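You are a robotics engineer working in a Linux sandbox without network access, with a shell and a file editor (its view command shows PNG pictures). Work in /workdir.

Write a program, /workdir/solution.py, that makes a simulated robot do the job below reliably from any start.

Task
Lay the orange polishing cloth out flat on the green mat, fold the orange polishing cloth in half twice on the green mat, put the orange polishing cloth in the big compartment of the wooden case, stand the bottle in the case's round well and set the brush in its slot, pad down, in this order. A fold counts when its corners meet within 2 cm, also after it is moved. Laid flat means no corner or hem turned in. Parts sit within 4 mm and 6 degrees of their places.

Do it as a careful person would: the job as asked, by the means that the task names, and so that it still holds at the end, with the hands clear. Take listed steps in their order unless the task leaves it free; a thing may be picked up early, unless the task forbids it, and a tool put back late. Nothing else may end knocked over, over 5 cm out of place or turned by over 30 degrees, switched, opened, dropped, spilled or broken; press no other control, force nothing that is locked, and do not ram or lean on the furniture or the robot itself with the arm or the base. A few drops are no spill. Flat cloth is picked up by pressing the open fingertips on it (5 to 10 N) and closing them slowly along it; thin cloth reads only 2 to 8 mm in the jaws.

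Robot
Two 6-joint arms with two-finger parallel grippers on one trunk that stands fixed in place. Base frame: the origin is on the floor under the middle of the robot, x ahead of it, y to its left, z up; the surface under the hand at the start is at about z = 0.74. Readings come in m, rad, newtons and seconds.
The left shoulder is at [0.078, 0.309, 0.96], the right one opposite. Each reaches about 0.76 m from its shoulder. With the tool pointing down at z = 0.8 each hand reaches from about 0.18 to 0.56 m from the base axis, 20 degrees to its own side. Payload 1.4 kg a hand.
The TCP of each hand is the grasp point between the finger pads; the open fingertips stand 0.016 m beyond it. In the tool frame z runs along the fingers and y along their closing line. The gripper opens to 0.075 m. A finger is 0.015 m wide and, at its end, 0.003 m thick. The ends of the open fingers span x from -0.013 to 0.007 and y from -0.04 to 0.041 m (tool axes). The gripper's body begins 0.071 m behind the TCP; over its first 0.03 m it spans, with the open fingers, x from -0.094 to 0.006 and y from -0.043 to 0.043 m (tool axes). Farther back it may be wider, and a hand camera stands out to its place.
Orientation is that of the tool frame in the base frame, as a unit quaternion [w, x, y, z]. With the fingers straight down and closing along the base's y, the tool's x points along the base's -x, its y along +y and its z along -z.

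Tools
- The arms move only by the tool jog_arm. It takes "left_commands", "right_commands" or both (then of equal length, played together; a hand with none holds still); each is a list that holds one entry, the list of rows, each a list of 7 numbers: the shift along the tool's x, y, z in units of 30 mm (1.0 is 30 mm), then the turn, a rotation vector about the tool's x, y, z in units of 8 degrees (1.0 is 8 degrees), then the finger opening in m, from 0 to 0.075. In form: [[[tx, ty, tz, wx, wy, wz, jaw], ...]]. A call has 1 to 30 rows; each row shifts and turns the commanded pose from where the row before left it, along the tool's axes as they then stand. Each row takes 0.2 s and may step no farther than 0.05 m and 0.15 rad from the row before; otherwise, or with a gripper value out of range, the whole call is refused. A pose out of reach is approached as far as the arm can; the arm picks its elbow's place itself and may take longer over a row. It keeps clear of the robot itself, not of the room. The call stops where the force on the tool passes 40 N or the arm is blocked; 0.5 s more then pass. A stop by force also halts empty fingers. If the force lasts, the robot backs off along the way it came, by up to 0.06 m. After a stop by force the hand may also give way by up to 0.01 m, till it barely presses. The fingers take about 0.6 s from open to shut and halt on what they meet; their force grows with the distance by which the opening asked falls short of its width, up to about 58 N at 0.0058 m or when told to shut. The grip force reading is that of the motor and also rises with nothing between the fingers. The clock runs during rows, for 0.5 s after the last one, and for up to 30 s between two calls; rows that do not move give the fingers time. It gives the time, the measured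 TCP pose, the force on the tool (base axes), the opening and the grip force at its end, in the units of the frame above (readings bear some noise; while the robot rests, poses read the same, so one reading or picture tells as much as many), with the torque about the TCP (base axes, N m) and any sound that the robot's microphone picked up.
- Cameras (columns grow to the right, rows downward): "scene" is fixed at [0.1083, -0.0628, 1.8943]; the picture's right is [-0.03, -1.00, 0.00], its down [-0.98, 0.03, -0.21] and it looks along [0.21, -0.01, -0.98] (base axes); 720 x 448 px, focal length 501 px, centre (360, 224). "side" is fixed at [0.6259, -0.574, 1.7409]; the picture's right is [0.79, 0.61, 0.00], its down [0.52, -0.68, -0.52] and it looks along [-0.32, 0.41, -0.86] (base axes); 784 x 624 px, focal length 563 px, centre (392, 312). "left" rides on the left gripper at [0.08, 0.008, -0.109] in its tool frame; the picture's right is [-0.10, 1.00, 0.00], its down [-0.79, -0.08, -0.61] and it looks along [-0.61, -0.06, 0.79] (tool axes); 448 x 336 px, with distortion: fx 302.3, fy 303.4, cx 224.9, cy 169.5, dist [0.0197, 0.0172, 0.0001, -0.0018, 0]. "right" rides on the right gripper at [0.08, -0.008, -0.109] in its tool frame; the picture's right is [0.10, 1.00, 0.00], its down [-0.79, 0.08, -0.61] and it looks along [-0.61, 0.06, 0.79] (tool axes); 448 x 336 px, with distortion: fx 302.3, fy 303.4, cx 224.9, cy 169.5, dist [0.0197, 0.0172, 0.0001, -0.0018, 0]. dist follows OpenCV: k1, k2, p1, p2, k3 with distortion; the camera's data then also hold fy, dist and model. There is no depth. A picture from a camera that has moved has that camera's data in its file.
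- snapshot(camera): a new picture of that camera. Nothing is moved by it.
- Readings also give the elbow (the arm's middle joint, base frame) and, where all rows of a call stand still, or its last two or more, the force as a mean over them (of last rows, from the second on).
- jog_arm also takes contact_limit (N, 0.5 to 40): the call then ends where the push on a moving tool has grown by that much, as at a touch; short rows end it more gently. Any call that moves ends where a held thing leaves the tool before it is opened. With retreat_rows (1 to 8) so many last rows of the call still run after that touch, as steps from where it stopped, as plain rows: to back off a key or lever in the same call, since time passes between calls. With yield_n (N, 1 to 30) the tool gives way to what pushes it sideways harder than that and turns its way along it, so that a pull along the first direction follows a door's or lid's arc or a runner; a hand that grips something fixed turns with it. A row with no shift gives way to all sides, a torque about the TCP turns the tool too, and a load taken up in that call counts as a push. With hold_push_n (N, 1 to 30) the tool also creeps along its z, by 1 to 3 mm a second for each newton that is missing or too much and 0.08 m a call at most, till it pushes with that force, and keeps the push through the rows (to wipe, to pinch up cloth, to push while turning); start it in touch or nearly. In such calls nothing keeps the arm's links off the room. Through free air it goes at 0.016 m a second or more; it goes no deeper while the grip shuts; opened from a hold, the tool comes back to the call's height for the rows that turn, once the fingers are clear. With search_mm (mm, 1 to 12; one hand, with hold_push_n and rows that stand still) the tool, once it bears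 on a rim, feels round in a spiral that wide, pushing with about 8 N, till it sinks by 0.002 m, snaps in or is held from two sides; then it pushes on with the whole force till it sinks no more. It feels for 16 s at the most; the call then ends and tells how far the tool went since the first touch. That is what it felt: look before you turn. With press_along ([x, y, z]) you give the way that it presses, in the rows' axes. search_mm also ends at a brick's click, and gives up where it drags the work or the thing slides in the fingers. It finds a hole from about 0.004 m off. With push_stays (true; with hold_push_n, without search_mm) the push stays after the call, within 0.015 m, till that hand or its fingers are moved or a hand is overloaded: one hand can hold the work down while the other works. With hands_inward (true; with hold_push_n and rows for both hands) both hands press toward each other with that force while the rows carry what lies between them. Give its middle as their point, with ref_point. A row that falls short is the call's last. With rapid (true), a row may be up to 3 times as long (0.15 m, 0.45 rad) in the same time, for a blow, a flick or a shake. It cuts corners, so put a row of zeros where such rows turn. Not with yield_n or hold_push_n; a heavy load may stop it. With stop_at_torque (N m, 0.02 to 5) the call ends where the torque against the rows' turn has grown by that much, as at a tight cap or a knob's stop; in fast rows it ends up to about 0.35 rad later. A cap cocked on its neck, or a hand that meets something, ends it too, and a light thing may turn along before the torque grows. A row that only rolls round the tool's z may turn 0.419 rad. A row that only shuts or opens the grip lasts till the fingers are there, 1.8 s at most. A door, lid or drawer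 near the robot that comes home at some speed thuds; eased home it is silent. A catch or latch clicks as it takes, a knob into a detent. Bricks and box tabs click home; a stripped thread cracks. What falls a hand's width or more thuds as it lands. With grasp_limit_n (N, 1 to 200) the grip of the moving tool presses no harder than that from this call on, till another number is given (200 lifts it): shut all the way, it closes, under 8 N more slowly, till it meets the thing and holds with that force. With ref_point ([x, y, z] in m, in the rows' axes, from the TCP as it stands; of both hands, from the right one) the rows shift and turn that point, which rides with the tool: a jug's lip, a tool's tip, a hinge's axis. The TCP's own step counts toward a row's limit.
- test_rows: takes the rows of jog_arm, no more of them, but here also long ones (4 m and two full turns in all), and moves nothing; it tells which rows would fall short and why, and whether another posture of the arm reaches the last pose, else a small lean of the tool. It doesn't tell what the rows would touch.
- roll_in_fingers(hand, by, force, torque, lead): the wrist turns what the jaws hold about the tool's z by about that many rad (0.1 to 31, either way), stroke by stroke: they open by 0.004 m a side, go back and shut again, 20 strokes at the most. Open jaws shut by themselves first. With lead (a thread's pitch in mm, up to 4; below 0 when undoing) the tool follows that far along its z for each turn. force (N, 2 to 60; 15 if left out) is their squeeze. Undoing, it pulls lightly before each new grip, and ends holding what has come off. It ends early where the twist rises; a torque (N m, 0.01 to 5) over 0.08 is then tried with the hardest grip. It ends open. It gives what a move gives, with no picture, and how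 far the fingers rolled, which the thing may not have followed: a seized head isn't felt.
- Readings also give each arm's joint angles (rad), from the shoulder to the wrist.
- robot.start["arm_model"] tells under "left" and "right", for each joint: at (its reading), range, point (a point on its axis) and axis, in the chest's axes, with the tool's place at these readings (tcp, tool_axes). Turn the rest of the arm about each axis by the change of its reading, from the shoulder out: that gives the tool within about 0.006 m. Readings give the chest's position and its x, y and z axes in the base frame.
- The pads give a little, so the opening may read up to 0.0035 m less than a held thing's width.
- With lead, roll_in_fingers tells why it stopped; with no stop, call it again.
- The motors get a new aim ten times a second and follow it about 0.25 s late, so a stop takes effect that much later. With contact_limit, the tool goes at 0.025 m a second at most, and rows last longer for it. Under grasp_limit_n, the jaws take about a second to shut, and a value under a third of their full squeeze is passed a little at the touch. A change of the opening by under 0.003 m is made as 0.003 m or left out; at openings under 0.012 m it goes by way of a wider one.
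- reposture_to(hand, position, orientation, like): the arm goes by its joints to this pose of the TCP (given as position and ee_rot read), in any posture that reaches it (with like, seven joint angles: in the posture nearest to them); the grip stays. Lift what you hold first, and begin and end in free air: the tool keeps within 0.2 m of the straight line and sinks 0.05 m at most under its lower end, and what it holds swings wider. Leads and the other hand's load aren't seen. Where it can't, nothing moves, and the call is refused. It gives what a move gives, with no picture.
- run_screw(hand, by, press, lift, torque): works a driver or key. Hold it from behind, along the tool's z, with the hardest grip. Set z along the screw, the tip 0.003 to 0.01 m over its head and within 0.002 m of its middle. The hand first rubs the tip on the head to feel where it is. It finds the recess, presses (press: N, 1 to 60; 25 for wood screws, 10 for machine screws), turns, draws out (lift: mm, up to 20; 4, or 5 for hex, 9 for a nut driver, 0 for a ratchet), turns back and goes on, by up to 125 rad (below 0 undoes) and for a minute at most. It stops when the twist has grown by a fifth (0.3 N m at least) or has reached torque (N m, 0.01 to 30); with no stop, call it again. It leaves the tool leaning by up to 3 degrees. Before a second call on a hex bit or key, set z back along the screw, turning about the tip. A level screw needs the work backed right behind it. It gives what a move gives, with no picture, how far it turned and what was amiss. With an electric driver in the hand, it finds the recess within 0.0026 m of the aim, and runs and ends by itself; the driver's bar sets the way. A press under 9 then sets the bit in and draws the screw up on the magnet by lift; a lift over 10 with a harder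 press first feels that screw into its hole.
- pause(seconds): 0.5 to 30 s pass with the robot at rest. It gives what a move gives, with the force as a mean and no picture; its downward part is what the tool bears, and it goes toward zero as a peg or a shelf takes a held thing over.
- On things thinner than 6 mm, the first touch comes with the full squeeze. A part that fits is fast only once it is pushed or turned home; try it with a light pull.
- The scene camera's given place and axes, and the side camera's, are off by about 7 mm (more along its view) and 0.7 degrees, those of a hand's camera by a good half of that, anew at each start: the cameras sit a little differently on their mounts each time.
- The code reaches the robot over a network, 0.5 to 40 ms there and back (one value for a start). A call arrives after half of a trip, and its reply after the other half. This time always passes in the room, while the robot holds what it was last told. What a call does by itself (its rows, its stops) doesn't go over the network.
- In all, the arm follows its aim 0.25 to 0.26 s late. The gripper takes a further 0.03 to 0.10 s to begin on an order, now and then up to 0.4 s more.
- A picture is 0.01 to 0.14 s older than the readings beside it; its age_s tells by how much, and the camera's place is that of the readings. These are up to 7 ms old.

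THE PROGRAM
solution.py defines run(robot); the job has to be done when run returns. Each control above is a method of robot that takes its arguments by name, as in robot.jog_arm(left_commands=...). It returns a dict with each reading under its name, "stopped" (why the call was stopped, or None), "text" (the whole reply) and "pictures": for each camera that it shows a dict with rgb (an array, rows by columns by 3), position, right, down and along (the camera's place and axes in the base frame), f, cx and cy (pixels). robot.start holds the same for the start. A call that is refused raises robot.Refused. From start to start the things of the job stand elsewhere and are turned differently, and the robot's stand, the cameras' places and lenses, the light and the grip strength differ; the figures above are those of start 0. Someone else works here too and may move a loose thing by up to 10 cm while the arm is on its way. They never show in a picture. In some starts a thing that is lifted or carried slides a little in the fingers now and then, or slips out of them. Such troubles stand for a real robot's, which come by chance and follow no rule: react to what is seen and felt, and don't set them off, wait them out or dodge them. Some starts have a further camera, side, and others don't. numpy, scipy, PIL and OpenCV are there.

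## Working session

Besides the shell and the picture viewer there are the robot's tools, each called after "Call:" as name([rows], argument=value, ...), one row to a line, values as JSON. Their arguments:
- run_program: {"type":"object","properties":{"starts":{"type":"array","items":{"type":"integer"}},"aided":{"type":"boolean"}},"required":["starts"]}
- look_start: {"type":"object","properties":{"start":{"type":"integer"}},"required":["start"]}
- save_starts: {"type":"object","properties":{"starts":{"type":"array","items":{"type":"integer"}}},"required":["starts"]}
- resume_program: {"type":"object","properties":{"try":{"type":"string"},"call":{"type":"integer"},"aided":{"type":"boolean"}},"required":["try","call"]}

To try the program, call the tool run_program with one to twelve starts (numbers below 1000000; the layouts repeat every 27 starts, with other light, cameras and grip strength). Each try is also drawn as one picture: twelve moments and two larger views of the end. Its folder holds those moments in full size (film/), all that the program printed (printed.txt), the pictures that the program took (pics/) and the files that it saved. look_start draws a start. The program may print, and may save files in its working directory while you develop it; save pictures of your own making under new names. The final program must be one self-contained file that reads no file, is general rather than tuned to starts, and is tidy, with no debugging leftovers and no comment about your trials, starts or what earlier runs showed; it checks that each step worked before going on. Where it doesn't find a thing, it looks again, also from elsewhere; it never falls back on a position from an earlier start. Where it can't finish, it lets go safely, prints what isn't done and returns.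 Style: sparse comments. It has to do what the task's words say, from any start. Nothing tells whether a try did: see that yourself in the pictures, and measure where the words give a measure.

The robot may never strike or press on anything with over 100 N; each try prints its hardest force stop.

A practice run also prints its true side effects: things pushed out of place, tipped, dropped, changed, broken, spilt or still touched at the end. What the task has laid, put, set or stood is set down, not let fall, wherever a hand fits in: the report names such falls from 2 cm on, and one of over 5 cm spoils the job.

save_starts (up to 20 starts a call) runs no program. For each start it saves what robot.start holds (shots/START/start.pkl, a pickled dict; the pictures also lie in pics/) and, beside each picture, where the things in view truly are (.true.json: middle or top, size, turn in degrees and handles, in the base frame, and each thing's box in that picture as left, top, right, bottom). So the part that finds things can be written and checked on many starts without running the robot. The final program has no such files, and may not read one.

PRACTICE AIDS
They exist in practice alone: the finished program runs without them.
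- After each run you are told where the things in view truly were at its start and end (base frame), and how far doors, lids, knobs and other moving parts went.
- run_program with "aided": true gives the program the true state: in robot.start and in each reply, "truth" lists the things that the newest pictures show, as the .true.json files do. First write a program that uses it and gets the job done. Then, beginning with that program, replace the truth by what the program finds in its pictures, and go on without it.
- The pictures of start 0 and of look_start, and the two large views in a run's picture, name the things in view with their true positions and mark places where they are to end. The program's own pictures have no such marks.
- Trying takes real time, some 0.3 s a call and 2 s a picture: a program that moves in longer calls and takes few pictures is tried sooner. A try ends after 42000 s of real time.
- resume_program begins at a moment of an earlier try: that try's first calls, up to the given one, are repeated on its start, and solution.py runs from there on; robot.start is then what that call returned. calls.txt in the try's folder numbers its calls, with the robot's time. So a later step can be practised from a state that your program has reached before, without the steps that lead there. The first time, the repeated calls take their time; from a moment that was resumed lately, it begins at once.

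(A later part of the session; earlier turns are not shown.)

```bash
cd /workdir && ls && wc -l src/*.py && cat src/a_core.py
```

```text
pics
runs
shots
solution.py
src
start0
tools
view
   587 src/a_core.py
   167 src/b_hands.py
   122 src/c_see.py
   224 src/d_spread.py
    77 src/dev.py
    47 src/exp1.py
    36 src/exp10.py
    16 src/exp11.py
    21 src/exp12.py
    22 src/exp13.py
     4 src/exp14.py
    15 src/exp15.py
    21 src/exp16.py
    29 src/exp17.py
    18 src/exp18.py
     5 src/exp19.py
    19 src/exp2.py
    60 src/exp3.py
    37 src/exp4.py
    25 src/exp5.py
    36 src/exp6.py
    28 src/exp7.py
     5 src/exp8.py
    50 src/exp9.py
    49 src/exp_cal.py
   184 src/f_things.py
   240 src/g_stow.py
    31 src/k.py
    45 src/kin0.py
    54 src/x_util.py
  2274 total
"""Spread, fold and pack the polishing cloth, then stow the bottle and the brush."""
import re
from itertools import chain, product

import cv2
import numpy as np
from scipy import ndimage as ndi
from scipy.spatial import ConvexHull
from scipy.spatial.transform import Rotation

TABLE = 0.74
MAT_HALF = np.array([0.15, 0.18])
OPEN = 0.075
TIP = 0.016
UP = np.array([0.0, 0.0, 1.0])
DOWN = np.diag([-1.0, 1.0, -1.0])


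class Failed(Exception):
    pass


class Slipped(Failed):
    pass


# ---------------------------------------------------------------- geometry

def rot(v):
    return cv2.Rodrigues(np.array(v, float))[0]


def rotvec(R):
    return Rotation.from_matrix(R).as_rotvec()


def norm(v):
    return float(np.linalg.norm(v))


def unit(v):
    v = np.asarray(v, float)
    return v / (np.linalg.norm(v, axis=-1, keepdims=True) + 1e-12)


def heading(v):
    return float(np.arctan2(v[1], v[0]))


def way(angle):
    return np.array([np.cos(angle), np.sin(angle)])


def wrap(angle, period=2 * np.pi):
    return (angle + period / 2) % period - period / 2


def at(xy, height=0.0):
    return np.array([xy[0], xy[1], TABLE + height])


def tool(yaw, tilt=0.0, lean=0.0):
    """Fingers down, closing across `yaw`; tilt swings them towards `yaw`, lean to its left."""
    return rot([0, 0, yaw]) @ rot([lean, 0, 0]) @ rot([0, -tilt, 0]) @ DOWN


def blend(a, b, t):
    return a[0] + (b[0] - a[0]) * t, a[1] @ rot(rotvec(a[1].T @ b[1]) * t)


class View:
    """A picture with the pose of its camera."""

    def __init__(self, pic):
        self.rgb = np.asarray(pic["rgb"])
        self.pos = np.array(pic["position"], float)
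        axes = np.array([pic["right"], pic["down"], pic["along"]], float).T
        self.R = Rotation.from_matrix(axes).as_matrix()
        self.K = np.array([[pic["f"], 0, pic["cx"] - 0.5],
                           [0, pic.get("fy", pic["f"]), pic["cy"] - 0.5], [0, 0, 1]], float)
        self.dist = np.array(pic.get("dist", np.zeros(5)), float)
        self.hidden = np.zeros(self.rgb.shape[:2], np.uint8)

    def hide(self, points):
        hull = cv2.convexHull(np.round(self.project(points)).astype(np.int32))
        cv2.fillConvexPoly(self.hidden, hull, 1)
        cv2.polylines(self.hidden, [hull], True, 1, 4)

    def tones(self, pixels):
        tones = chroma(self.rgb, 0.6 * pixels) * np.float32([2, 1.5, 1])
        return np.where(self.hidden[..., None], np.nan, tones)

    def rays(self, uv):
        uv = np.asarray(uv, float).reshape(-1, 1, 2)
        flat = cv2.undistortPoints(uv, self.K, self.dist).reshape(-1, 2)
        return unit(np.c_[flat, np.ones(len(flat))])

    def hit(self, uv, height=0.0):
        d = self.rays(uv) @ self.R.T
        return self.pos + d * ((TABLE + height - self.pos[2]) / np.minimum(d[:, 2], -1e-3))[:, None]

    def project(self, points):
        c = (np.asarray(points, float) - self.pos) @ self.R
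        z = np.maximum(c[..., 2], 1e-3)
        x, y = np.clip(c[..., 0] / z, -3, 3), np.clip(c[..., 1] / z, -3, 3)
        k1, k2, p1, p2, k3 = self.dist
        r2 = np.minimum(x * x + y * y, 1.5)
        gain = 1 + r2 * (k1 + r2 * (k2 + r2 * k3))
        u = x * gain + 2 * p1 * x * y + p2 * (r2 + 2 * x * x)
        v = y * gain + p1 * (r2 + 2 * y * y) + 2 * p2 * x * y
        uv = np.stack([u * self.K[0, 0] + self.K[0, 2], v * self.K[1, 1] + self.K[1, 2]], -1)
        uv[c[..., 2] < 1e-3] = -1e4
        return uv

    def sample(self, image, points, fill=0.0):
        """Values of `image` where these 3-D points (a 2-D array of them) appear."""
        uv = self.project(points).astype(np.float32)
        return cv2.remap(image.astype(np.float32), uv[..., 0], uv[..., 1], cv2.INTER_LINEAR,
                         borderValue=(fill,) * 4)


class Grid:
    """A square raster on the table: rows run along x, columns along y."""

    def __init__(self, centre, half, step):
        self.step = step
        self.origin = np.array(centre[:2], float) - half
        n = int(round(2 * half / step)) + 1
        self.xy = self.origin + np.stack(np.mgrid[:n, :n], -1) * step

    def points(self, height=0.0):
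        return np.dstack([self.xy, np.full(self.xy.shape[:2], TABLE + height)])

    def cell(self, xy):
        return (np.asarray(xy, float)[..., :2] - self.origin) / self.step

    def value(self, image, xy):
        c = self.cell(xy)
        flat = ndi.map_coordinates(image.astype(np.float32), c.reshape(-1, 2).T, order=1)
        return flat.reshape(c.shape[:-1])


# ---------------------------------------------------------------- arms

REST = np.array([0, 0, np.pi / 2, np.pi / 2, np.pi / 2, 0])
LOW = np.array([-2.58, -1.53, 0.50, -1.535, 0.035, -2.059])
HIGH = np.array([2.58, 2.05, 3.05, 1.535, 3.106, 2.059])
WRIST = np.array([-0.044, 0, -0.1663])
FINGERTIPS = np.array([[0.0056, -0.0396, TIP], [0.0056, 0.0396, TIP]])
FINGER = [np.array([(x, y, z) for z, low, high, thick in part for x in (low, high) for y in (0, thick)]) for part in (
    ((TIP, -0.013, 0.007, 0.004), (-0.005, -0.02, 0.008, 0.008)),
    ((-0.005, -0.02, 0.008, 0.008), (-0.07, -0.04, 0.02, 0.03)))]
SAG = np.radians([0, 0.033, 0.06, 0.22, 0.2, 0])
STIFFNESS = np.array([80, 80, 80, 10, 10, 10])
PLAY = np.radians([0, 0, 0, 0.08, 0.14, 0])
# base shift and tilt, six joint zeros, camera shift and turn
PRIOR = np.array([0.014, 0.012, 0.003, 0.004, 0.014, 0.012, 0.008, 0.01, 0.035, 0.025, 0.06,
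                  0.006, 0.004, 0.007, 0.007, 0.005, 0.005])


class Arm:
    """Kinematics of one arm, as read from the motors and as calibrated against the mat."""

    def __init__(self, side, start):
        self.side = side
        self.sign = s = 1 if side == "left" else -1
        self.base = np.array([0.06, 0.3 * s])
        self.pivots = np.array([[0.06, 0, 0.9191], [0.08, 0, 0.96], [0.08, 0, 1.224], [0.325, 0, 1.284],
                                [0.3645, 0, 1.21], [0.325, 0, 1.1747]]) + [0, 0.3 * s, 0]
        self.axes = np.array([[0, 0, -s], [0, 1, 0], [0, 1, 0], [0, 1, 0], [s, 0, 0], [0, 0, s]], float)
        self.rest_tcp = np.array([0.281, 0.3 * s, 1.0437])
        self.lens = np.array([0.0802, 0.0078, -0.1102] if s > 0 else [0.0792, -0.0067, -0.1089])
        self.lens_axes = rot(np.radians([-28.45, -31.36, 91.71] if s > 0 else [-30.55, -27.72, 81.04]))
        self.error = np.zeros(len(PRIOR))
        self.jaw = OPEN
        self.holding = 0.0
        self.body = 0.0
        self.read(start)
        self.command = self.reading

    def read(self, reply):
        w, x, y, z = reply[self.side + "_ee_rot"]
        self.reading = (np.array(reply[self.side + "_position"], float),
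                        Rotation.from_quat([x, y, z, w]).as_matrix())
        self.q = np.array(reply[self.side + "_joint angles"], float)[[0, 1, 3, 4, 5, 6]]
        self.width = reply[self.side + "_grip_width"]
        self.grip = reply[self.side + "_grasp_force"]
        self.force = np.array(reply.get(self.side + "_mean force", reply[self.side + "_wrist_force"]), float)

    def chain(self, q, R=np.eye(3), t=np.zeros(3)):
        pivots, axes = np.zeros((6, 3)), np.zeros((6, 3))
        for i, (o, a) in enumerate(zip(self.pivots, self.axes)):
            pivots[i], axes[i] = R @ o + t, R @ a
            turn = rot(a * (q[i] - REST[i]))
            R, t = R @ turn, t + R @ (o - turn @ o)
        return (R @ self.rest_tcp + t, R @ DOWN), pivots, axes

    def joints(self, pose):
        """Joint angles for a pose, and how far (rad) they stay inside their ranges."""
        p, R = pose
        w = p + R @ WRIST - [*self.base, 0.96]
        yaw = np.arctan2(w[1], w[0])
        M = rot([0, 0, -yaw]) @ R @ DOWN
        pitch, swing = np.arctan2(M[0, 2], M[2, 2]), np.arcsin(np.clip(-M[1, 2], -1, 1))
        roll = np.arctan2(M[1, 0], M[1, 1])
        r, z = np.hypot(w[0], w[1]) - 0.02 + 0.074 * np.sin(pitch), w[2] + 0.074 * np.cos(pitch)
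        upper, fore = 0.264, np.hypot(0.245, 0.06)
        c = (r * r + z * z - upper ** 2 - fore ** 2) / (2 * upper * fore)
        bend = np.arccos(np.clip(c, -1, 1))
        shoulder = np.arctan2(r, z) - np.arctan2(fore * np.sin(bend), upper + fore * np.cos(bend))
        elbow = bend - np.arctan2(0.245, 0.06)
        s = self.sign
        q = np.array([-s * yaw, shoulder, elbow, pitch - shoulder - elbow, s * swing, s * roll]) + REST
        return q, min(((q - LOW) * [1, 1, 0.4, 1, 1, 1]).min(), (HIGH - q).min()) - 10 * max(c - 1, 0)

    def true_chain(self, q):
        (p, R), o, a = self.chain(q)
        wrist = p + R @ WRIST
        masses = np.array([1.2, 1.0, 0.45, 0.4, 0.35, 0.75])
        centres = np.array([(o[1] + o[2]) / 2, (o[2] + o[3]) / 2, o[3], (o[3] + wrist) / 2, wrist,
                            p + R @ [-0.035, 0, -0.09]])
        load = np.zeros(6)
        for i, first in ((1, 0), (2, 1), (3, 3), (4, 4)):
            arm = masses[first:] @ (centres[first:] - o[i])
            load[i] = 9.81 * (a[i, 1] * arm[0] - a[i, 0] * arm[1])
        e = self.error
        tilt = rot([e[3], e[4], 0])
        q = q + e[5:11] + SAG * load + PLAY * np.tanh(load / 0.1)
        return self.chain(q, tilt, e[:3] + self.pivots[0] - tilt @ self.pivots[0])

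    def true(self, pose):
        """Where the tool really is when the motors read `pose`."""
        q = self.joints(pose)[0]
        (p0, R0), (p1, R1) = self.chain(q)[0], self.true_chain(q)[0]
        return p1 + pose[0] - p0, R1 @ rot(rotvec(R0.T @ pose[1]))

    def nominal(self, pose):
        guess = pose
        for _ in range(3):
            p, R = self.true(guess)
            guess = guess[0] + pose[0] - p, rot(rotvec(pose[1] @ R.T @ guess[1]))
        return guess

    def margin(self, pose):
        rough = self.joints(pose)[1]
        return self.joints(self.nominal(pose))[1] if -0.3 < rough < 0.35 else rough

    @property
    def pose(self):
        return self.true(self.reading)

    @property
    def aim(self):
        return self.true(self.command)

    def pressing(self, pose, newtons, point=(0, 0, TIP)):
        """The command under which this point of the tool at `pose` bears straight down with this force."""
        q = self.joints(self.nominal(pose))[0]
        (p, R), o, a = self.chain(q)
        return self.chain(q - newtons * np.cross(a, p + R @ point - o)[:, 2] / STIFFNESS)[0]

    def bearing(self, xy):
        return heading(np.asarray(xy)[:2] - self.base)

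    def camera(self, pose):
        e = self.error
        return pose[0] + pose[1] @ (self.lens + e[11:14]), pose[1] @ self.lens_axes @ rot(e[14:])

    def place(self, view):
        """Gives a hand picture the true pose of its camera."""
        if not hasattr(view, "reading"):
            R = view.R @ self.lens_axes.T
            view.reading = (view.pos - R @ self.lens, R)
        view.tool = self.true(view.reading)
        view.pos, view.R = self.camera(view.tool)
        return view

    def calibrate(self, views, mat):
        edges = [(v, v.rays(uv)) for v in views for uv in [mat_edge(v)] if len(uv) > 10]
        tips = find_fingertips(views)
        if len(edges) < 4:
            return False
        loose = np.linalg.inv(np.diag(np.repeat([0.0004, 0.0012], 3) ** 2))
        for k in range(12):
            H, g = np.diag(1 / PRIOR ** 2), -self.error / PRIOR ** 2
            misses = []
            for view, rays in edges:
                self.place(view)
                r, J = mat.misfit(view.pos, view.R, rays)
                misses.append(np.abs(r))
                _, o, a = self.true_chain(self.joints(view.reading)[0])
                o, a = np.vstack([o[0], o[0], o]), np.vstack([np.eye(3)[:2], a])
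                T = np.zeros((6, len(PRIOR)))
                T[:3, :3], T[:3, 3:11], T[3:, 3:11] = np.eye(3), np.cross(a, view.pos - o).T, a.T
                T[:3, 11:14], T[3:, 14:] = view.tool[1], view.R
                Jw = J / (1.44 * (1 + (r / max(1.0, 30 * 0.5 ** k)) ** 2))[:, None]
                keep = T.T @ loose @ np.linalg.inv(loose + J.T @ Jw)
                H += keep @ J.T @ Jw @ T
                g -= keep @ Jw.T @ r
            for tip, ray in zip(FINGERTIPS, tips):
                axes = self.lens_axes @ rot(self.error[14:])
                c = axes.T @ (tip - self.lens - self.error[11:14])
                P = np.array([[1, 0, -c[0] / c[2]], [0, 1, -c[1] / c[2]]]) / c[2] / 0.0018
                J = np.zeros((2, len(PRIOR)))
                J[:, 11:14], J[:, 14:] = -P @ axes.T, P @ np.cross(np.eye(3), c)
                r = (c[:2] / c[2] - ray[:2] / ray[2]) / 0.0018
                w = 1 / (1 + (norm(r) / max(4.0, 100 * 0.5 ** k)) ** 2)
                H += w * J.T @ J
                g -= w * J.T @ r
            self.error = self.error + np.linalg.solve(H, g)
        for view in views:
            self.place(view)
        self.fit = np.median(np.concatenate(misses))
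        return self.fit < 0.8


def find_fingertips(views):
    light = np.median([v.rgb.astype(np.float32).sum(2) for v in views], 0)
    found = []
    for left in (90, 250):
        patch = light[85:190, left:left + 110]
        dark = cv2.resize(patch, None, fx=4, fy=4) < np.percentile(patch, [3, 60]).mean()
        v, u = np.nonzero(largest(dark))
        top = v < v.min() + 6
        found.append([(u[top].mean() + 0.5) / 4 - 0.5 + left, v.min() / 4 + 84.5])
    return views[0].rays(found)


def largest(mask):
    labels, count = ndi.label(mask)
    return labels == np.argmax(np.bincount(labels[mask])) if count else mask


# ---------------------------------------------------------------- the mat

def greenness(rgb, blur=0.8):
    im = cv2.GaussianBlur(rgb.astype(np.float32), (0, 0), blur)
    light = im.sum(2) + 10
    green = (im[..., 1] - im[..., 0]) / light
    return green, light, (green > 0.03) & (im[..., 1] > im[..., 2]) & (light > 120)


def chroma(rgb, blur=0.7):
    """Redness, yellowness and brightness, all as logarithms."""
    log = np.log(cv2.GaussianBlur(rgb.astype(np.float32), (0, 0), blur) + 4)
    return np.dstack([log[..., 0] - log[..., 1], log[..., 1] - log[..., 2], log[..., 0]])


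def mat_edge(view):
    """Sub-pixel points where the mat meets the bare table."""
    green, light, mask = greenness(view.rgb)
    mask = cv2.morphologyEx(mask.astype(np.uint8), cv2.MORPH_OPEN, np.ones((3, 3), np.uint8))
    steps = np.arange(-5, 5.01, 0.5)
    found = [np.zeros((0, 2))]
    for c in cv2.findContours(mask, cv2.RETR_EXTERNAL, cv2.CHAIN_APPROX_NONE)[0]:
        if cv2.contourArea(c) < 300:
            continue
        c = c[:, 0].astype(float)
        t = unit(np.roll(c, -4, 0) - np.roll(c, 4, 0))
        out = np.c_[-t[:, 1], t[:, 0]]
        P = c[:, None] + out[:, None] * steps[:, None]
        G, L = (ndi.map_coordinates(a, [P[..., 1], P[..., 0]], order=1) for a in (green, light))
        good = (G[:, 0] > 0.05) & (G[:, -1] < -0.04) & (G[:, -1] > -0.19) & (L.min(1) > 0.65 * L[:, 0])
        D = G * L
        f = (D - D[:, -1:]) / (D[:, :1] - D[:, -1:] + 1e-6)
        i, n = np.maximum(np.argmax(f < 0.5, 1), 1), np.arange(len(c))
        k = steps[i - 1] + 0.5 * (f[n, i - 1] - 0.5) / (f[n, i - 1] - f[n, i] + 1e-6)
        found.append((c + out * k[:, None])[good][::3])
    return np.vstack(found)


class Mat:
    """The mat is the common reference of all cameras and both arms."""

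    def __init__(self, centre, yaw):
        self.centre, self.yaw = np.array(centre, float), yaw
        self.R = rot([0, 0, yaw])

    def point(self, x, y):
        return self.centre + self.R[:2, :2] @ [x, y]

    def local(self, xy):
        return (np.asarray(xy)[..., :2] - self.centre) @ self.R[:2, :2]

    def misfit(self, pos, R, rays):
        """Miss of each ray from the nearest edge, in pixels, and its slope by a twist of the camera."""
        d = rays @ R.T
        P = pos + d * ((TABLE - pos[2]) / np.minimum(d[:, 2], -1e-3))[:, None]
        local = self.local(P)
        over = np.abs(local) - MAT_HALF
        axis, n = np.argmax(over, 1), np.arange(len(P))
        out, along = self.R.T[axis] * np.sign(local[n, axis])[:, None], self.R.T[1 - axis]
        m = np.cross(P - out * over[n, axis][:, None] - pos, along)
        far = np.linalg.norm(m, axis=1, keepdims=True)
        scale = 302 * np.sign((m * out).sum(1))[:, None]
        return (m * d * scale / far).sum(1), np.c_[np.cross(d, along), np.cross(d, m)] * scale / far

    def table_colour(self, views):
        grid = Grid(self.centre, 0.3, 0.004)
        over = (np.abs(self.local(grid.xy)) - MAT_HALF).max(-1)
        ring = (over > 0.015) & (over < 0.08) & (self.local(grid.xy)[..., 0] > -0.1)
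        seen = np.vstack([v.sample(chroma(v.rgb), grid.points(), np.nan)[ring] for v in views])
        seen = seen[np.isfinite(seen[:, 0])]
        return np.median(seen[(seen[:, 0] > 0.08) & (seen[:, 0] < 0.42) & (seen[:, 2] > 4.3)], 0)

    def align(self, view):
        """Corrects the pose of a fixed camera."""
        rays = view.rays(mat_edge(view))
        if len(rays) < 30:
            return
        pos, R, x = view.pos, view.R, np.zeros(6)
        sigma = np.repeat([0.012, 0.012], 3)
        for k in range(10):
            r, J = self.misfit(pos + x[:3], rot(x[3:]) @ R, rays)
            Jw = J / (0.3 * (1 + (r / max(0.4, 10 * 0.5 ** k)) ** 2))[:, None]
            x -= np.linalg.solve(J.T @ Jw + np.diag(1 / sigma ** 2), Jw.T @ r + x / sigma ** 2)
        view.pos, view.R = pos + x[:3], rot(x[3:]) @ R


def find_mat(views):
    fits = []
    for view in views:
        grid = Grid([0.5, 0.0], 0.6, 0.004)
        seen = largest(ndi.binary_opening(view.sample(greenness(view.rgb)[2], grid.points()) > 0.5))
        if seen.sum() * grid.step ** 2 < 0.5 * 4 * MAT_HALF.prod():
            continue
        centre, size, angle = cv2.minAreaRect(grid.xy[seen].astype(np.float32))
        if np.abs(np.sort(size) - 2 * MAT_HALF).max() < 0.025:
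            yaw = np.radians(angle) + (np.pi / 2 if size[0] > size[1] else 0)
            fits.append([*centre, wrap(yaw, np.pi)])
    if fits:
        x, y, yaw = np.mean(fits, 0)
        return Mat([x, y], yaw)
    return None


# ---------------------------------------------------------------- motion

class Rig:
    """Both arms and all cameras, in the frame that the mat defines."""

    def __init__(self, robot):
        self.robot = robot
        self.left, self.right = self.arms = [Arm(side, robot.start) for side in ("left", "right")]
        self.fixed = {name: None for name in ("scene", "side") if name in robot.start["pictures"]}
        self.mat = self.case = None
        self.wood = {}
        self.obstacles = []

    def other(self, arm):
        return self.left if arm is self.right else self.right

    def send(self, plan, **options):
        """Plays lists of (nominal pose, jaw); returns whether all of it was carried out."""
        steps = [{arm: own[min(i, len(own) - 1)] for arm, own in plan.items()}
                 for i in range(max(len(own) for own in plan.values()))]
        resumed = 0
        while steps:
            rows, reached = {arm: [] for arm in plan}, []
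            done = 0
            while done < len(steps) and len(reached) < 30:
                parts = 1
                for arm, ((p, R), _) in steps[done].items():
                    p0, R0 = arm.command
                    parts = max(parts, np.ceil(max(norm(p - p0) / 0.048, norm(rotvec(R0.T @ R)) / 0.145)))
                for arm, (pose, arm.jaw) in steps[done].items():
                    (p0, R0), (p, R) = arm.command, blend(arm.command, pose, 1 / parts)
                    row = np.r_[R0.T @ (p - p0) / 0.03, np.degrees(rotvec(R0.T @ R)) / 8]
                    rows[arm].append([*np.where(np.abs(row) < 1e-6, 0, row).tolist(), float(arm.jaw)])
                    arm.command = p, R
                reached.append(done)
                done += parts == 1
            reply = self.robot.jog_arm(**{arm.side + "_commands": [rows[arm]] for arm in plan}, **options)
            self.text = reply["text"]  # DEV
            short = bool(reply["stopped"]) or "out of reach" in reply["text"]
            for arm in self.arms:
                arm.read(reply)
                if arm in plan and short:
                    arm.command = arm.reading
            for arm in self.arms:
                if arm.holding and arm.width < arm.holding:
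                    arm.holding = 0.0
                    raise Slipped("the %s hand lost its hold" % arm.side)
            if short:
                row = re.search(r"row (\d+)", str(reply["stopped"]))
                resumed += 1
                if "left the tool" not in str(reply["stopped"]) or resumed > 3:
                    return False
                done = reached[min(int(row.group(1)) if row else 1, len(reached)) - 1]
            steps = steps[done:]
        return True

    def move(self, goals, speed=0.2, jaw=None, rest=0, **options):
        """Takes each arm through its list of true poses, all in step, on straight lines."""
        goals = {arm: [poses] if isinstance(poses, tuple) else poses for arm, poses in goals.items()}
        plan = {arm: [] for arm in goals}
        last = {arm: arm.aim for arm in goals}
        for i in range(max(len(poses) for poses in goals.values())):
            ends = {arm: poses[min(i, len(poses) - 1)] for arm, poses in goals.items()}
            count = max(max(norm(ends[a][0] - last[a][0]) / (0.2 * min(speed, 0.21)),
                            norm(rotvec(last[a][1].T @ ends[a][1])) / min(0.125, speed)) for a in goals)
            count = max(1, int(np.ceil(count)))
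            for arm in goals:
                width = arm.jaw if jaw is None else jaw
                plan[arm] += [(arm.nominal(blend(last[arm], ends[arm], (k + 1) / count)), width)
                              for k in range(count)]
            last = ends
        for steps in plan.values():
            steps += steps[-1:] * rest
        return self.send(plan, **options)

    def swing(self, goals, jaw=None, rest=1):
        """Like move, but through free air by the joints, so that no pose on the way is out of reach."""
        spans = {arm: (arm.joints(arm.command)[0], arm.joints(arm.nominal(pose))[0]) for arm, pose in goals.items()}
        count = 1
        for arm, (q0, q1) in spans.items():
            poses = [arm.chain(q0 + (q1 - q0) * t)[0] for t in np.linspace(0, 1, 9)]
            for (p0, R0), (p1, R1) in zip(poses, poses[1:]):
                count = max(count, int(np.ceil(8 * max(norm(p1 - p0) / 0.045, norm(rotvec(R0.T @ R1)) / 0.14))))
        plan = {}
        for arm, (q0, q1) in spans.items():
            q1 = np.clip(q1, LOW + 0.02, HIGH - 0.02)
            plan[arm] = [(arm.chain(q0 + (q1 - q0) * min(k + 1, count) / count)[0], arm.jaw if jaw is None else jaw)
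                         for k in range(count + rest)]
        return self.send(plan)

    def grip(self, arms, jaw, rows=1, **options):
        return self.send({arm: [(arm.command, arm.jaw + (jaw - arm.jaw) * (k + 1) / rows) for k in range(rows)]
                          for arm in arms}, **options)

    def look(self, camera):
        name = camera.side if isinstance(camera, Arm) else camera
        view = View(self.robot.snapshot(camera=name)["pictures"][name])
        view.wood = self.wood.get(name)
        if isinstance(camera, Arm):
            camera.place(view)
            for side, part in product((1, -1), FINGER):
                view.hide(view.tool[0] + ((part + [0, camera.width / 2, 0]) * [1, side, 1]) @ view.tool[1].T)
        elif self.fixed[name] is not None:
            view.pos, view.R = self.fixed[name]
        return view

    def overview(self):
        return [self.look(name) for name in self.fixed]

    def home(self, arm):
        return np.array([0.27, 0.42 * arm.sign, 0.98]), tool(0.45 * arm.sign, 0.1)

    def park(self, *arms):
        self.swing({arm: self.home(arm) for arm in arms or self.arms})

    def survey_poses(self, arm, count):
        """Well spread poses from which the hand camera sees the edges of the mat."""
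        options = []
        for yaw, tilt, lean, far in product(np.linspace(-1.2, 1.2, 9), np.linspace(-0.4, 0.5, 6),
                                            (-0.35, 0, 0.35), (0.33, 0.40, 0.47)):
            R = tool(arm.bearing(self.mat.centre) + yaw, tilt, lean)
            sight = R @ unit([-0.4, 0, 0.9])
            p = at(self.mat.centre) - far * sight - R @ arm.lens
            q, margin = arm.joints((p, R))
            if margin > 0.1 and sight[2] < -0.6 and p[2] > 0.9 and p[0] > 0.24 and p[1] * arm.sign > -0.14:
                options.append((q * [2, 1.5, 1.5, 1, 1.5, 0.7], (p, R)))
        chosen = [min(options, key=lambda o: o[0][5])]
        while len(chosen) < count:
            chosen.append(max(options, key=lambda o: min(norm(o[0] - c[0]) for c in chosen)))
        return [pose for _, pose in sorted(chosen, key=lambda o: o[0][5])]

    def calibrate(self):
        self.park()
        views = self.overview()
        self.mat = find_mat(views)
        for name, view in zip(self.fixed, views):
            self.mat.align(view)
            self.fixed[name] = view.pos, view.R
            self.wood[name] = self.mat.table_colour([view])
        for arm in self.arms:
            views = []
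            for count in (8, 13):
                for pose in self.survey_poses(arm, count):
                    self.swing({arm: pose})
                    views.append(self.look(arm))
                if arm.calibrate(views, self.mat):
                    break
            else:
                raise Failed("the %s hand's camera does not agree with the mat" % arm.side)
            self.wood[arm.side] = self.mat.table_colour(views)
            self.park(arm)
```

```bash
cd /workdir && cat src/f_things.py
```

```text
# ---------------------------------------------------------------- seeing the case, the bottle and the brush

TRAY, FLOOR, FRAME, RIM = 0.005, 0.010, 0.0205, 0.031
WELL, SLOT, BAY = np.array([0.0555, -0.0855]), np.array([-0.0275, -0.0855]), np.array([0.0, 0.03])
TRAY_CENTRE, TRAY_HALF = np.array([0.0, 0.042]), np.array([0.0975, 0.1675])


def circle(radius, z, centre=(0, 0), count=24):
    a = np.linspace(0, 2 * np.pi, count + 1)
    return np.c_[centre[0] + radius * np.cos(a), centre[1] + radius * np.sin(a), np.full(len(a), z)]


def frame(half, z, centre=(0, 0)):
    signs = np.array([(1, 1), (-1, 1), (-1, -1), (1, -1), (1, 1)])
    return np.c_[signs * half + centre, np.full(5, z)]


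def segments(line):
    return np.stack([line[:-1], line[1:]], 1)


def silhouette(points, eye):
    hull = ConvexHull(points)
    front = hull.equations @ np.r_[eye, 1] > 0
    face, corner = np.nonzero(front[:, None] & ~front[hull.neighbors])
    return points[np.stack([hull.simplices[face, corner - 1], hull.simplices[face, corner - 2]], 1)]


class Thing:
    """A rigid thing of known shape, whose pose is found by laying its edges on those in pictures."""
    spacing = 0.003

    def __init__(self, p, R=np.eye(3)):
        self.p, self.R = np.array(p, float), R
        self.score = self.faintest = self.sunk = 0.0

    def point(self, xy):
        return (self.p + self.R[:, :2] @ xy)[:2]

    def local(self, xy):
        return (np.asarray(xy)[:2] - self.p[:2]) @ self.R[:2, :2]

    def contrast(self, step):
        return np.linalg.norm(step, axis=2)

    def probes(self, view, pixels):
        eye = (view.pos - self.p) @ self.R
        ends = self.edges(eye)
        run = np.r_[0, np.cumsum(np.linalg.norm(ends[:, 1] - ends[:, 0], axis=1))]
        marks = np.arange(self.spacing / 2, run[-1], self.spacing)
        i = np.searchsorted(run, marks) - 1
        along = unit(ends[i, 1] - ends[i, 0])
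        P = ends[i, 0] + along * (marks - run[i])[:, None]
        across = unit(np.cross(along, P - eye)) * np.linalg.norm(P - eye, axis=1, keepdims=True) * pixels / view.K[0, 0]
        weight = np.linalg.norm(np.cross(along, unit(P - eye)), axis=1) * (P[:, 2] >= self.sunk)
        return np.vstack([P + across, P - across]), weight / weight.sum()

    def fit(self, view, shift, turn=0.0, rise=0.0, tilt=0.0):
        """Searches round the present pose, drawing ever closer round the best of many trials."""
        random = np.random.default_rng(0)
        spread = np.diag([shift, shift, rise, tilt, tilt, turn])
        for pixels in (2.0,) * 4 + (1.4,) * 3 + (1.0,) * 4:
            trials = np.vstack([np.zeros(6), random.normal(size=(400, 6)) @ spread])
            p, R = self.p + trials[:, :3], Rotation.from_rotvec(trials[:, 3:]).as_matrix() @ self.R
            probes, weight = self.probes(view, pixels)
            seen = view.sample(view.tones(pixels), p[:, None] + probes @ R.transpose(0, 2, 1), np.nan)
            step = self.contrast(seen[:, :len(weight)] - seen[:, len(weight):])
            step = step / (step + 0.25)
            best = np.argsort(-np.nan_to_num(step, nan=0.3) @ weight)[:16]
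            self.p, self.R = p[best[0]], R[best[0]]
            spread = np.linalg.qr(np.vstack([(trials[best] - trials[best[0]]) / 5, 0.3 * spread]))[1]
        shown = np.isfinite(step[best[0]]) & (weight > 0)
        self.score = self.faintest = 0.0
        if weight[shown].sum() > 0.15:
            self.score = np.average(step[best[0], shown], weights=weight[shown])
            self.faintest = np.percentile(np.nan_to_num(step[best[0], weight > 0], nan=0.3), 15)
        return self

    def colour(self, view, points):
        """The median colour, as against the table's, at these points."""
        return np.median(view.sample(chroma(view.rgb) - view.wood, (self.p + points @ self.R.T)[None])[0], 0)


class Case(Thing):
    spacing = 0.004

    def contrast(self, step):
        return np.maximum(step @ [-0.6, -0.3, -0.7], 0)

    def edges(self, eye):
        lines = (frame((0.083, 0.083), RIM, BAY), frame((0.083, 0.0275), RIM, (0, WELL[1])),
                 frame((0.049, 0.016), FRAME, SLOT), circle(0.0177, RIM, WELL))
        return np.vstack([segments(line) for line in lines])


class Bottle(Thing):
    name, handle, gap, mouth = "bottle", 0.058, OPEN, RIM
    toe, lean = np.array([-0.017, 0, 0]), np.array([0, -0.2, 0])
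    body = np.vstack([circle(r, z) for r, z in ((0.0145, 0), (0.01675, 0.002), (0.01675, 0.0667), (0.0095, 0.0775))])
    cap = np.vstack([circle(0.01025, 0.0775), circle(0.01025, 0.0985)])
    bulk = np.vstack([body, cap])

    def edges(self, eye):
        rings = np.vstack([segments(circle(0.017, z)) for z in (0.0156, 0.0512, 0.059)])
        in_sight = (rings[:, 0, :2] * (eye - rings[:, 0])[:, :2]).sum(1) > 0
        return np.vstack([silhouette(self.body, eye), silhouette(self.cap, eye), rings[in_sight]])

    def shows(self, view):
        band = circle(0.017, 0.055)
        band = band[(band[:, :2] * unit((view.pos - self.p) @ self.R)[:2]).sum(1).argsort()[-7:]]
        print('      band', self.colour(view, band), '%.2f %.2f' % (self.score, self.faintest))  # DEV
        return self.score > 0.47 and self.colour(view, band)[1] < -0.7


class Brush(Thing):
    name, handle, gap, mouth = "brush", 0.029, 0.05, FRAME
    toe, lean = np.array([-0.048, -0.015, 0]), np.array([0.13, -0.06, 0])
    block = np.vstack([frame(half, z) for half, z in (
        ((0.0473, 0.0135), 0.006), ((0.0465, 0.015), 0.01), ((0.0465, 0.015), 0.026), ((0.0465, 0.0124), 0.029),
        ((0.044, 0.01), 0.0302))])
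    bulk = np.vstack([block, frame((0.048, 0.015), 0)])

    def edges(self, eye):
        return silhouette(self.block, eye)

    def shows(self, view):
        red, yellow, light = self.colour(view, np.linspace((-0.04, 0, 0.03), (0.04, 0, 0.03), 9))
        print('      back %.2f %.2f %.2f  %.2f %.2f' % (red, yellow, light, self.score, self.faintest))  # DEV
        return self.score > 0.5 and self.faintest > 0.25 and abs(red - 0.3 * yellow) < 0.12 and yellow > -0.2


def patches(grid, mask, size, rim, count):
    """The likeliest places and yaws of a rectangle that is filled by the mask and stands apart from the rest of it."""
    kernel = Grid((0, 0), int((norm(size) / 2 + rim) / grid.step + 1) * grid.step, grid.step)
    yaws, scores = np.arange(-np.pi / 2, np.pi / 2, np.pi / 36), []
    for yaw in yaws:
        over = (np.abs(kernel.xy @ rot([0, 0, yaw])[:2, :2]) - np.array(size) / 2).max(-1)
        inner, outer = over < 0, (over > 0) & (over < rim)
        scores.append(cv2.filter2D(mask.astype(np.float32), -1, inner / inner.sum() - outer / outer.sum()))
    best = np.max(scores, 0)
    peaks = np.argwhere((best == ndi.maximum_filter(best, 9)) & (best > 0))
    peaks = sorted(map(tuple, peaks), key=lambda c: -best[c])[:count]
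    return [(grid.xy[c], yaws[np.argmax([s[c] for s in scores])], best[c]) for c in peaks]


def plan_view(rig, view, height):
    grid = Grid(rig.mat.point(0, 0.25), 0.52, 0.004)
    return grid, np.moveaxis(view.sample(chroma(view.rgb) - view.wood, grid.points(height), np.nan), -1, 0)


def support(rig, xy):
    """The height at which a thing stands at this place."""
    local = rig.case.local(xy)
    if norm(local - WELL) < 0.006 or (np.abs(local - SLOT) < 0.006).all() or (np.abs(local - BAY) < 0.075).all():
        return FLOOR
    return TRAY if (np.abs(local - TRAY_CENTRE) < TRAY_HALF).all() else 0.0


def find_case(rig, views):
    found = []
    for view in views:
        grid, (red, yellow, light) = plan_view(rig, view, FRAME)
        felt = (light < -0.55) & (red > -0.4) | (red > 0.15)
        found += [Case(at(xy), rot([0, 0, yaw + flip])).fit(view, 0.005, 0.03) for flip in (0, np.pi)
                  for xy, yaw, fill in patches(grid, felt, (0.182, 0.242), 0.016, 2) if fill > 0.35]
    case = max(found, key=lambda c: c.score, default=None)
    return case if case and case.score > 0.4 else None


def find_brush(rig, view):
    grid, (red, yellow, light) = plan_view(rig, view, 0.03)
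    even = ndi.morphological_gradient(np.nan_to_num(light), 2) < 0.15
    wood = (np.abs(red - 0.3 * yellow) < 0.1) & (yellow > -0.15) & (light > -0.6)
    return [Brush(at(xy, support(rig, xy)), rot([0, 0, yaw])).fit(view, 0.004, 0.06)
            for xy, yaw, fill in patches(grid, wood * (0.6 + 0.4 * even), (0.094, 0.028), 0.012, 6) if fill > 0.1]


def find_bottle(rig, view):
    grid, (red, yellow, light) = plan_view(rig, view, 0.062)
    blue = np.nan_to_num(np.clip(np.minimum(-red, -yellow) / 0.15 - 1.5, 0, 1.5) * (light > -0.8))
    return [Bottle(at(xy, support(rig, xy))).fit(view, 0.007)
            for xy, _, fill in patches(grid, blue, (0.025, 0.025), 0.012, 4) if fill > 0.15]
```

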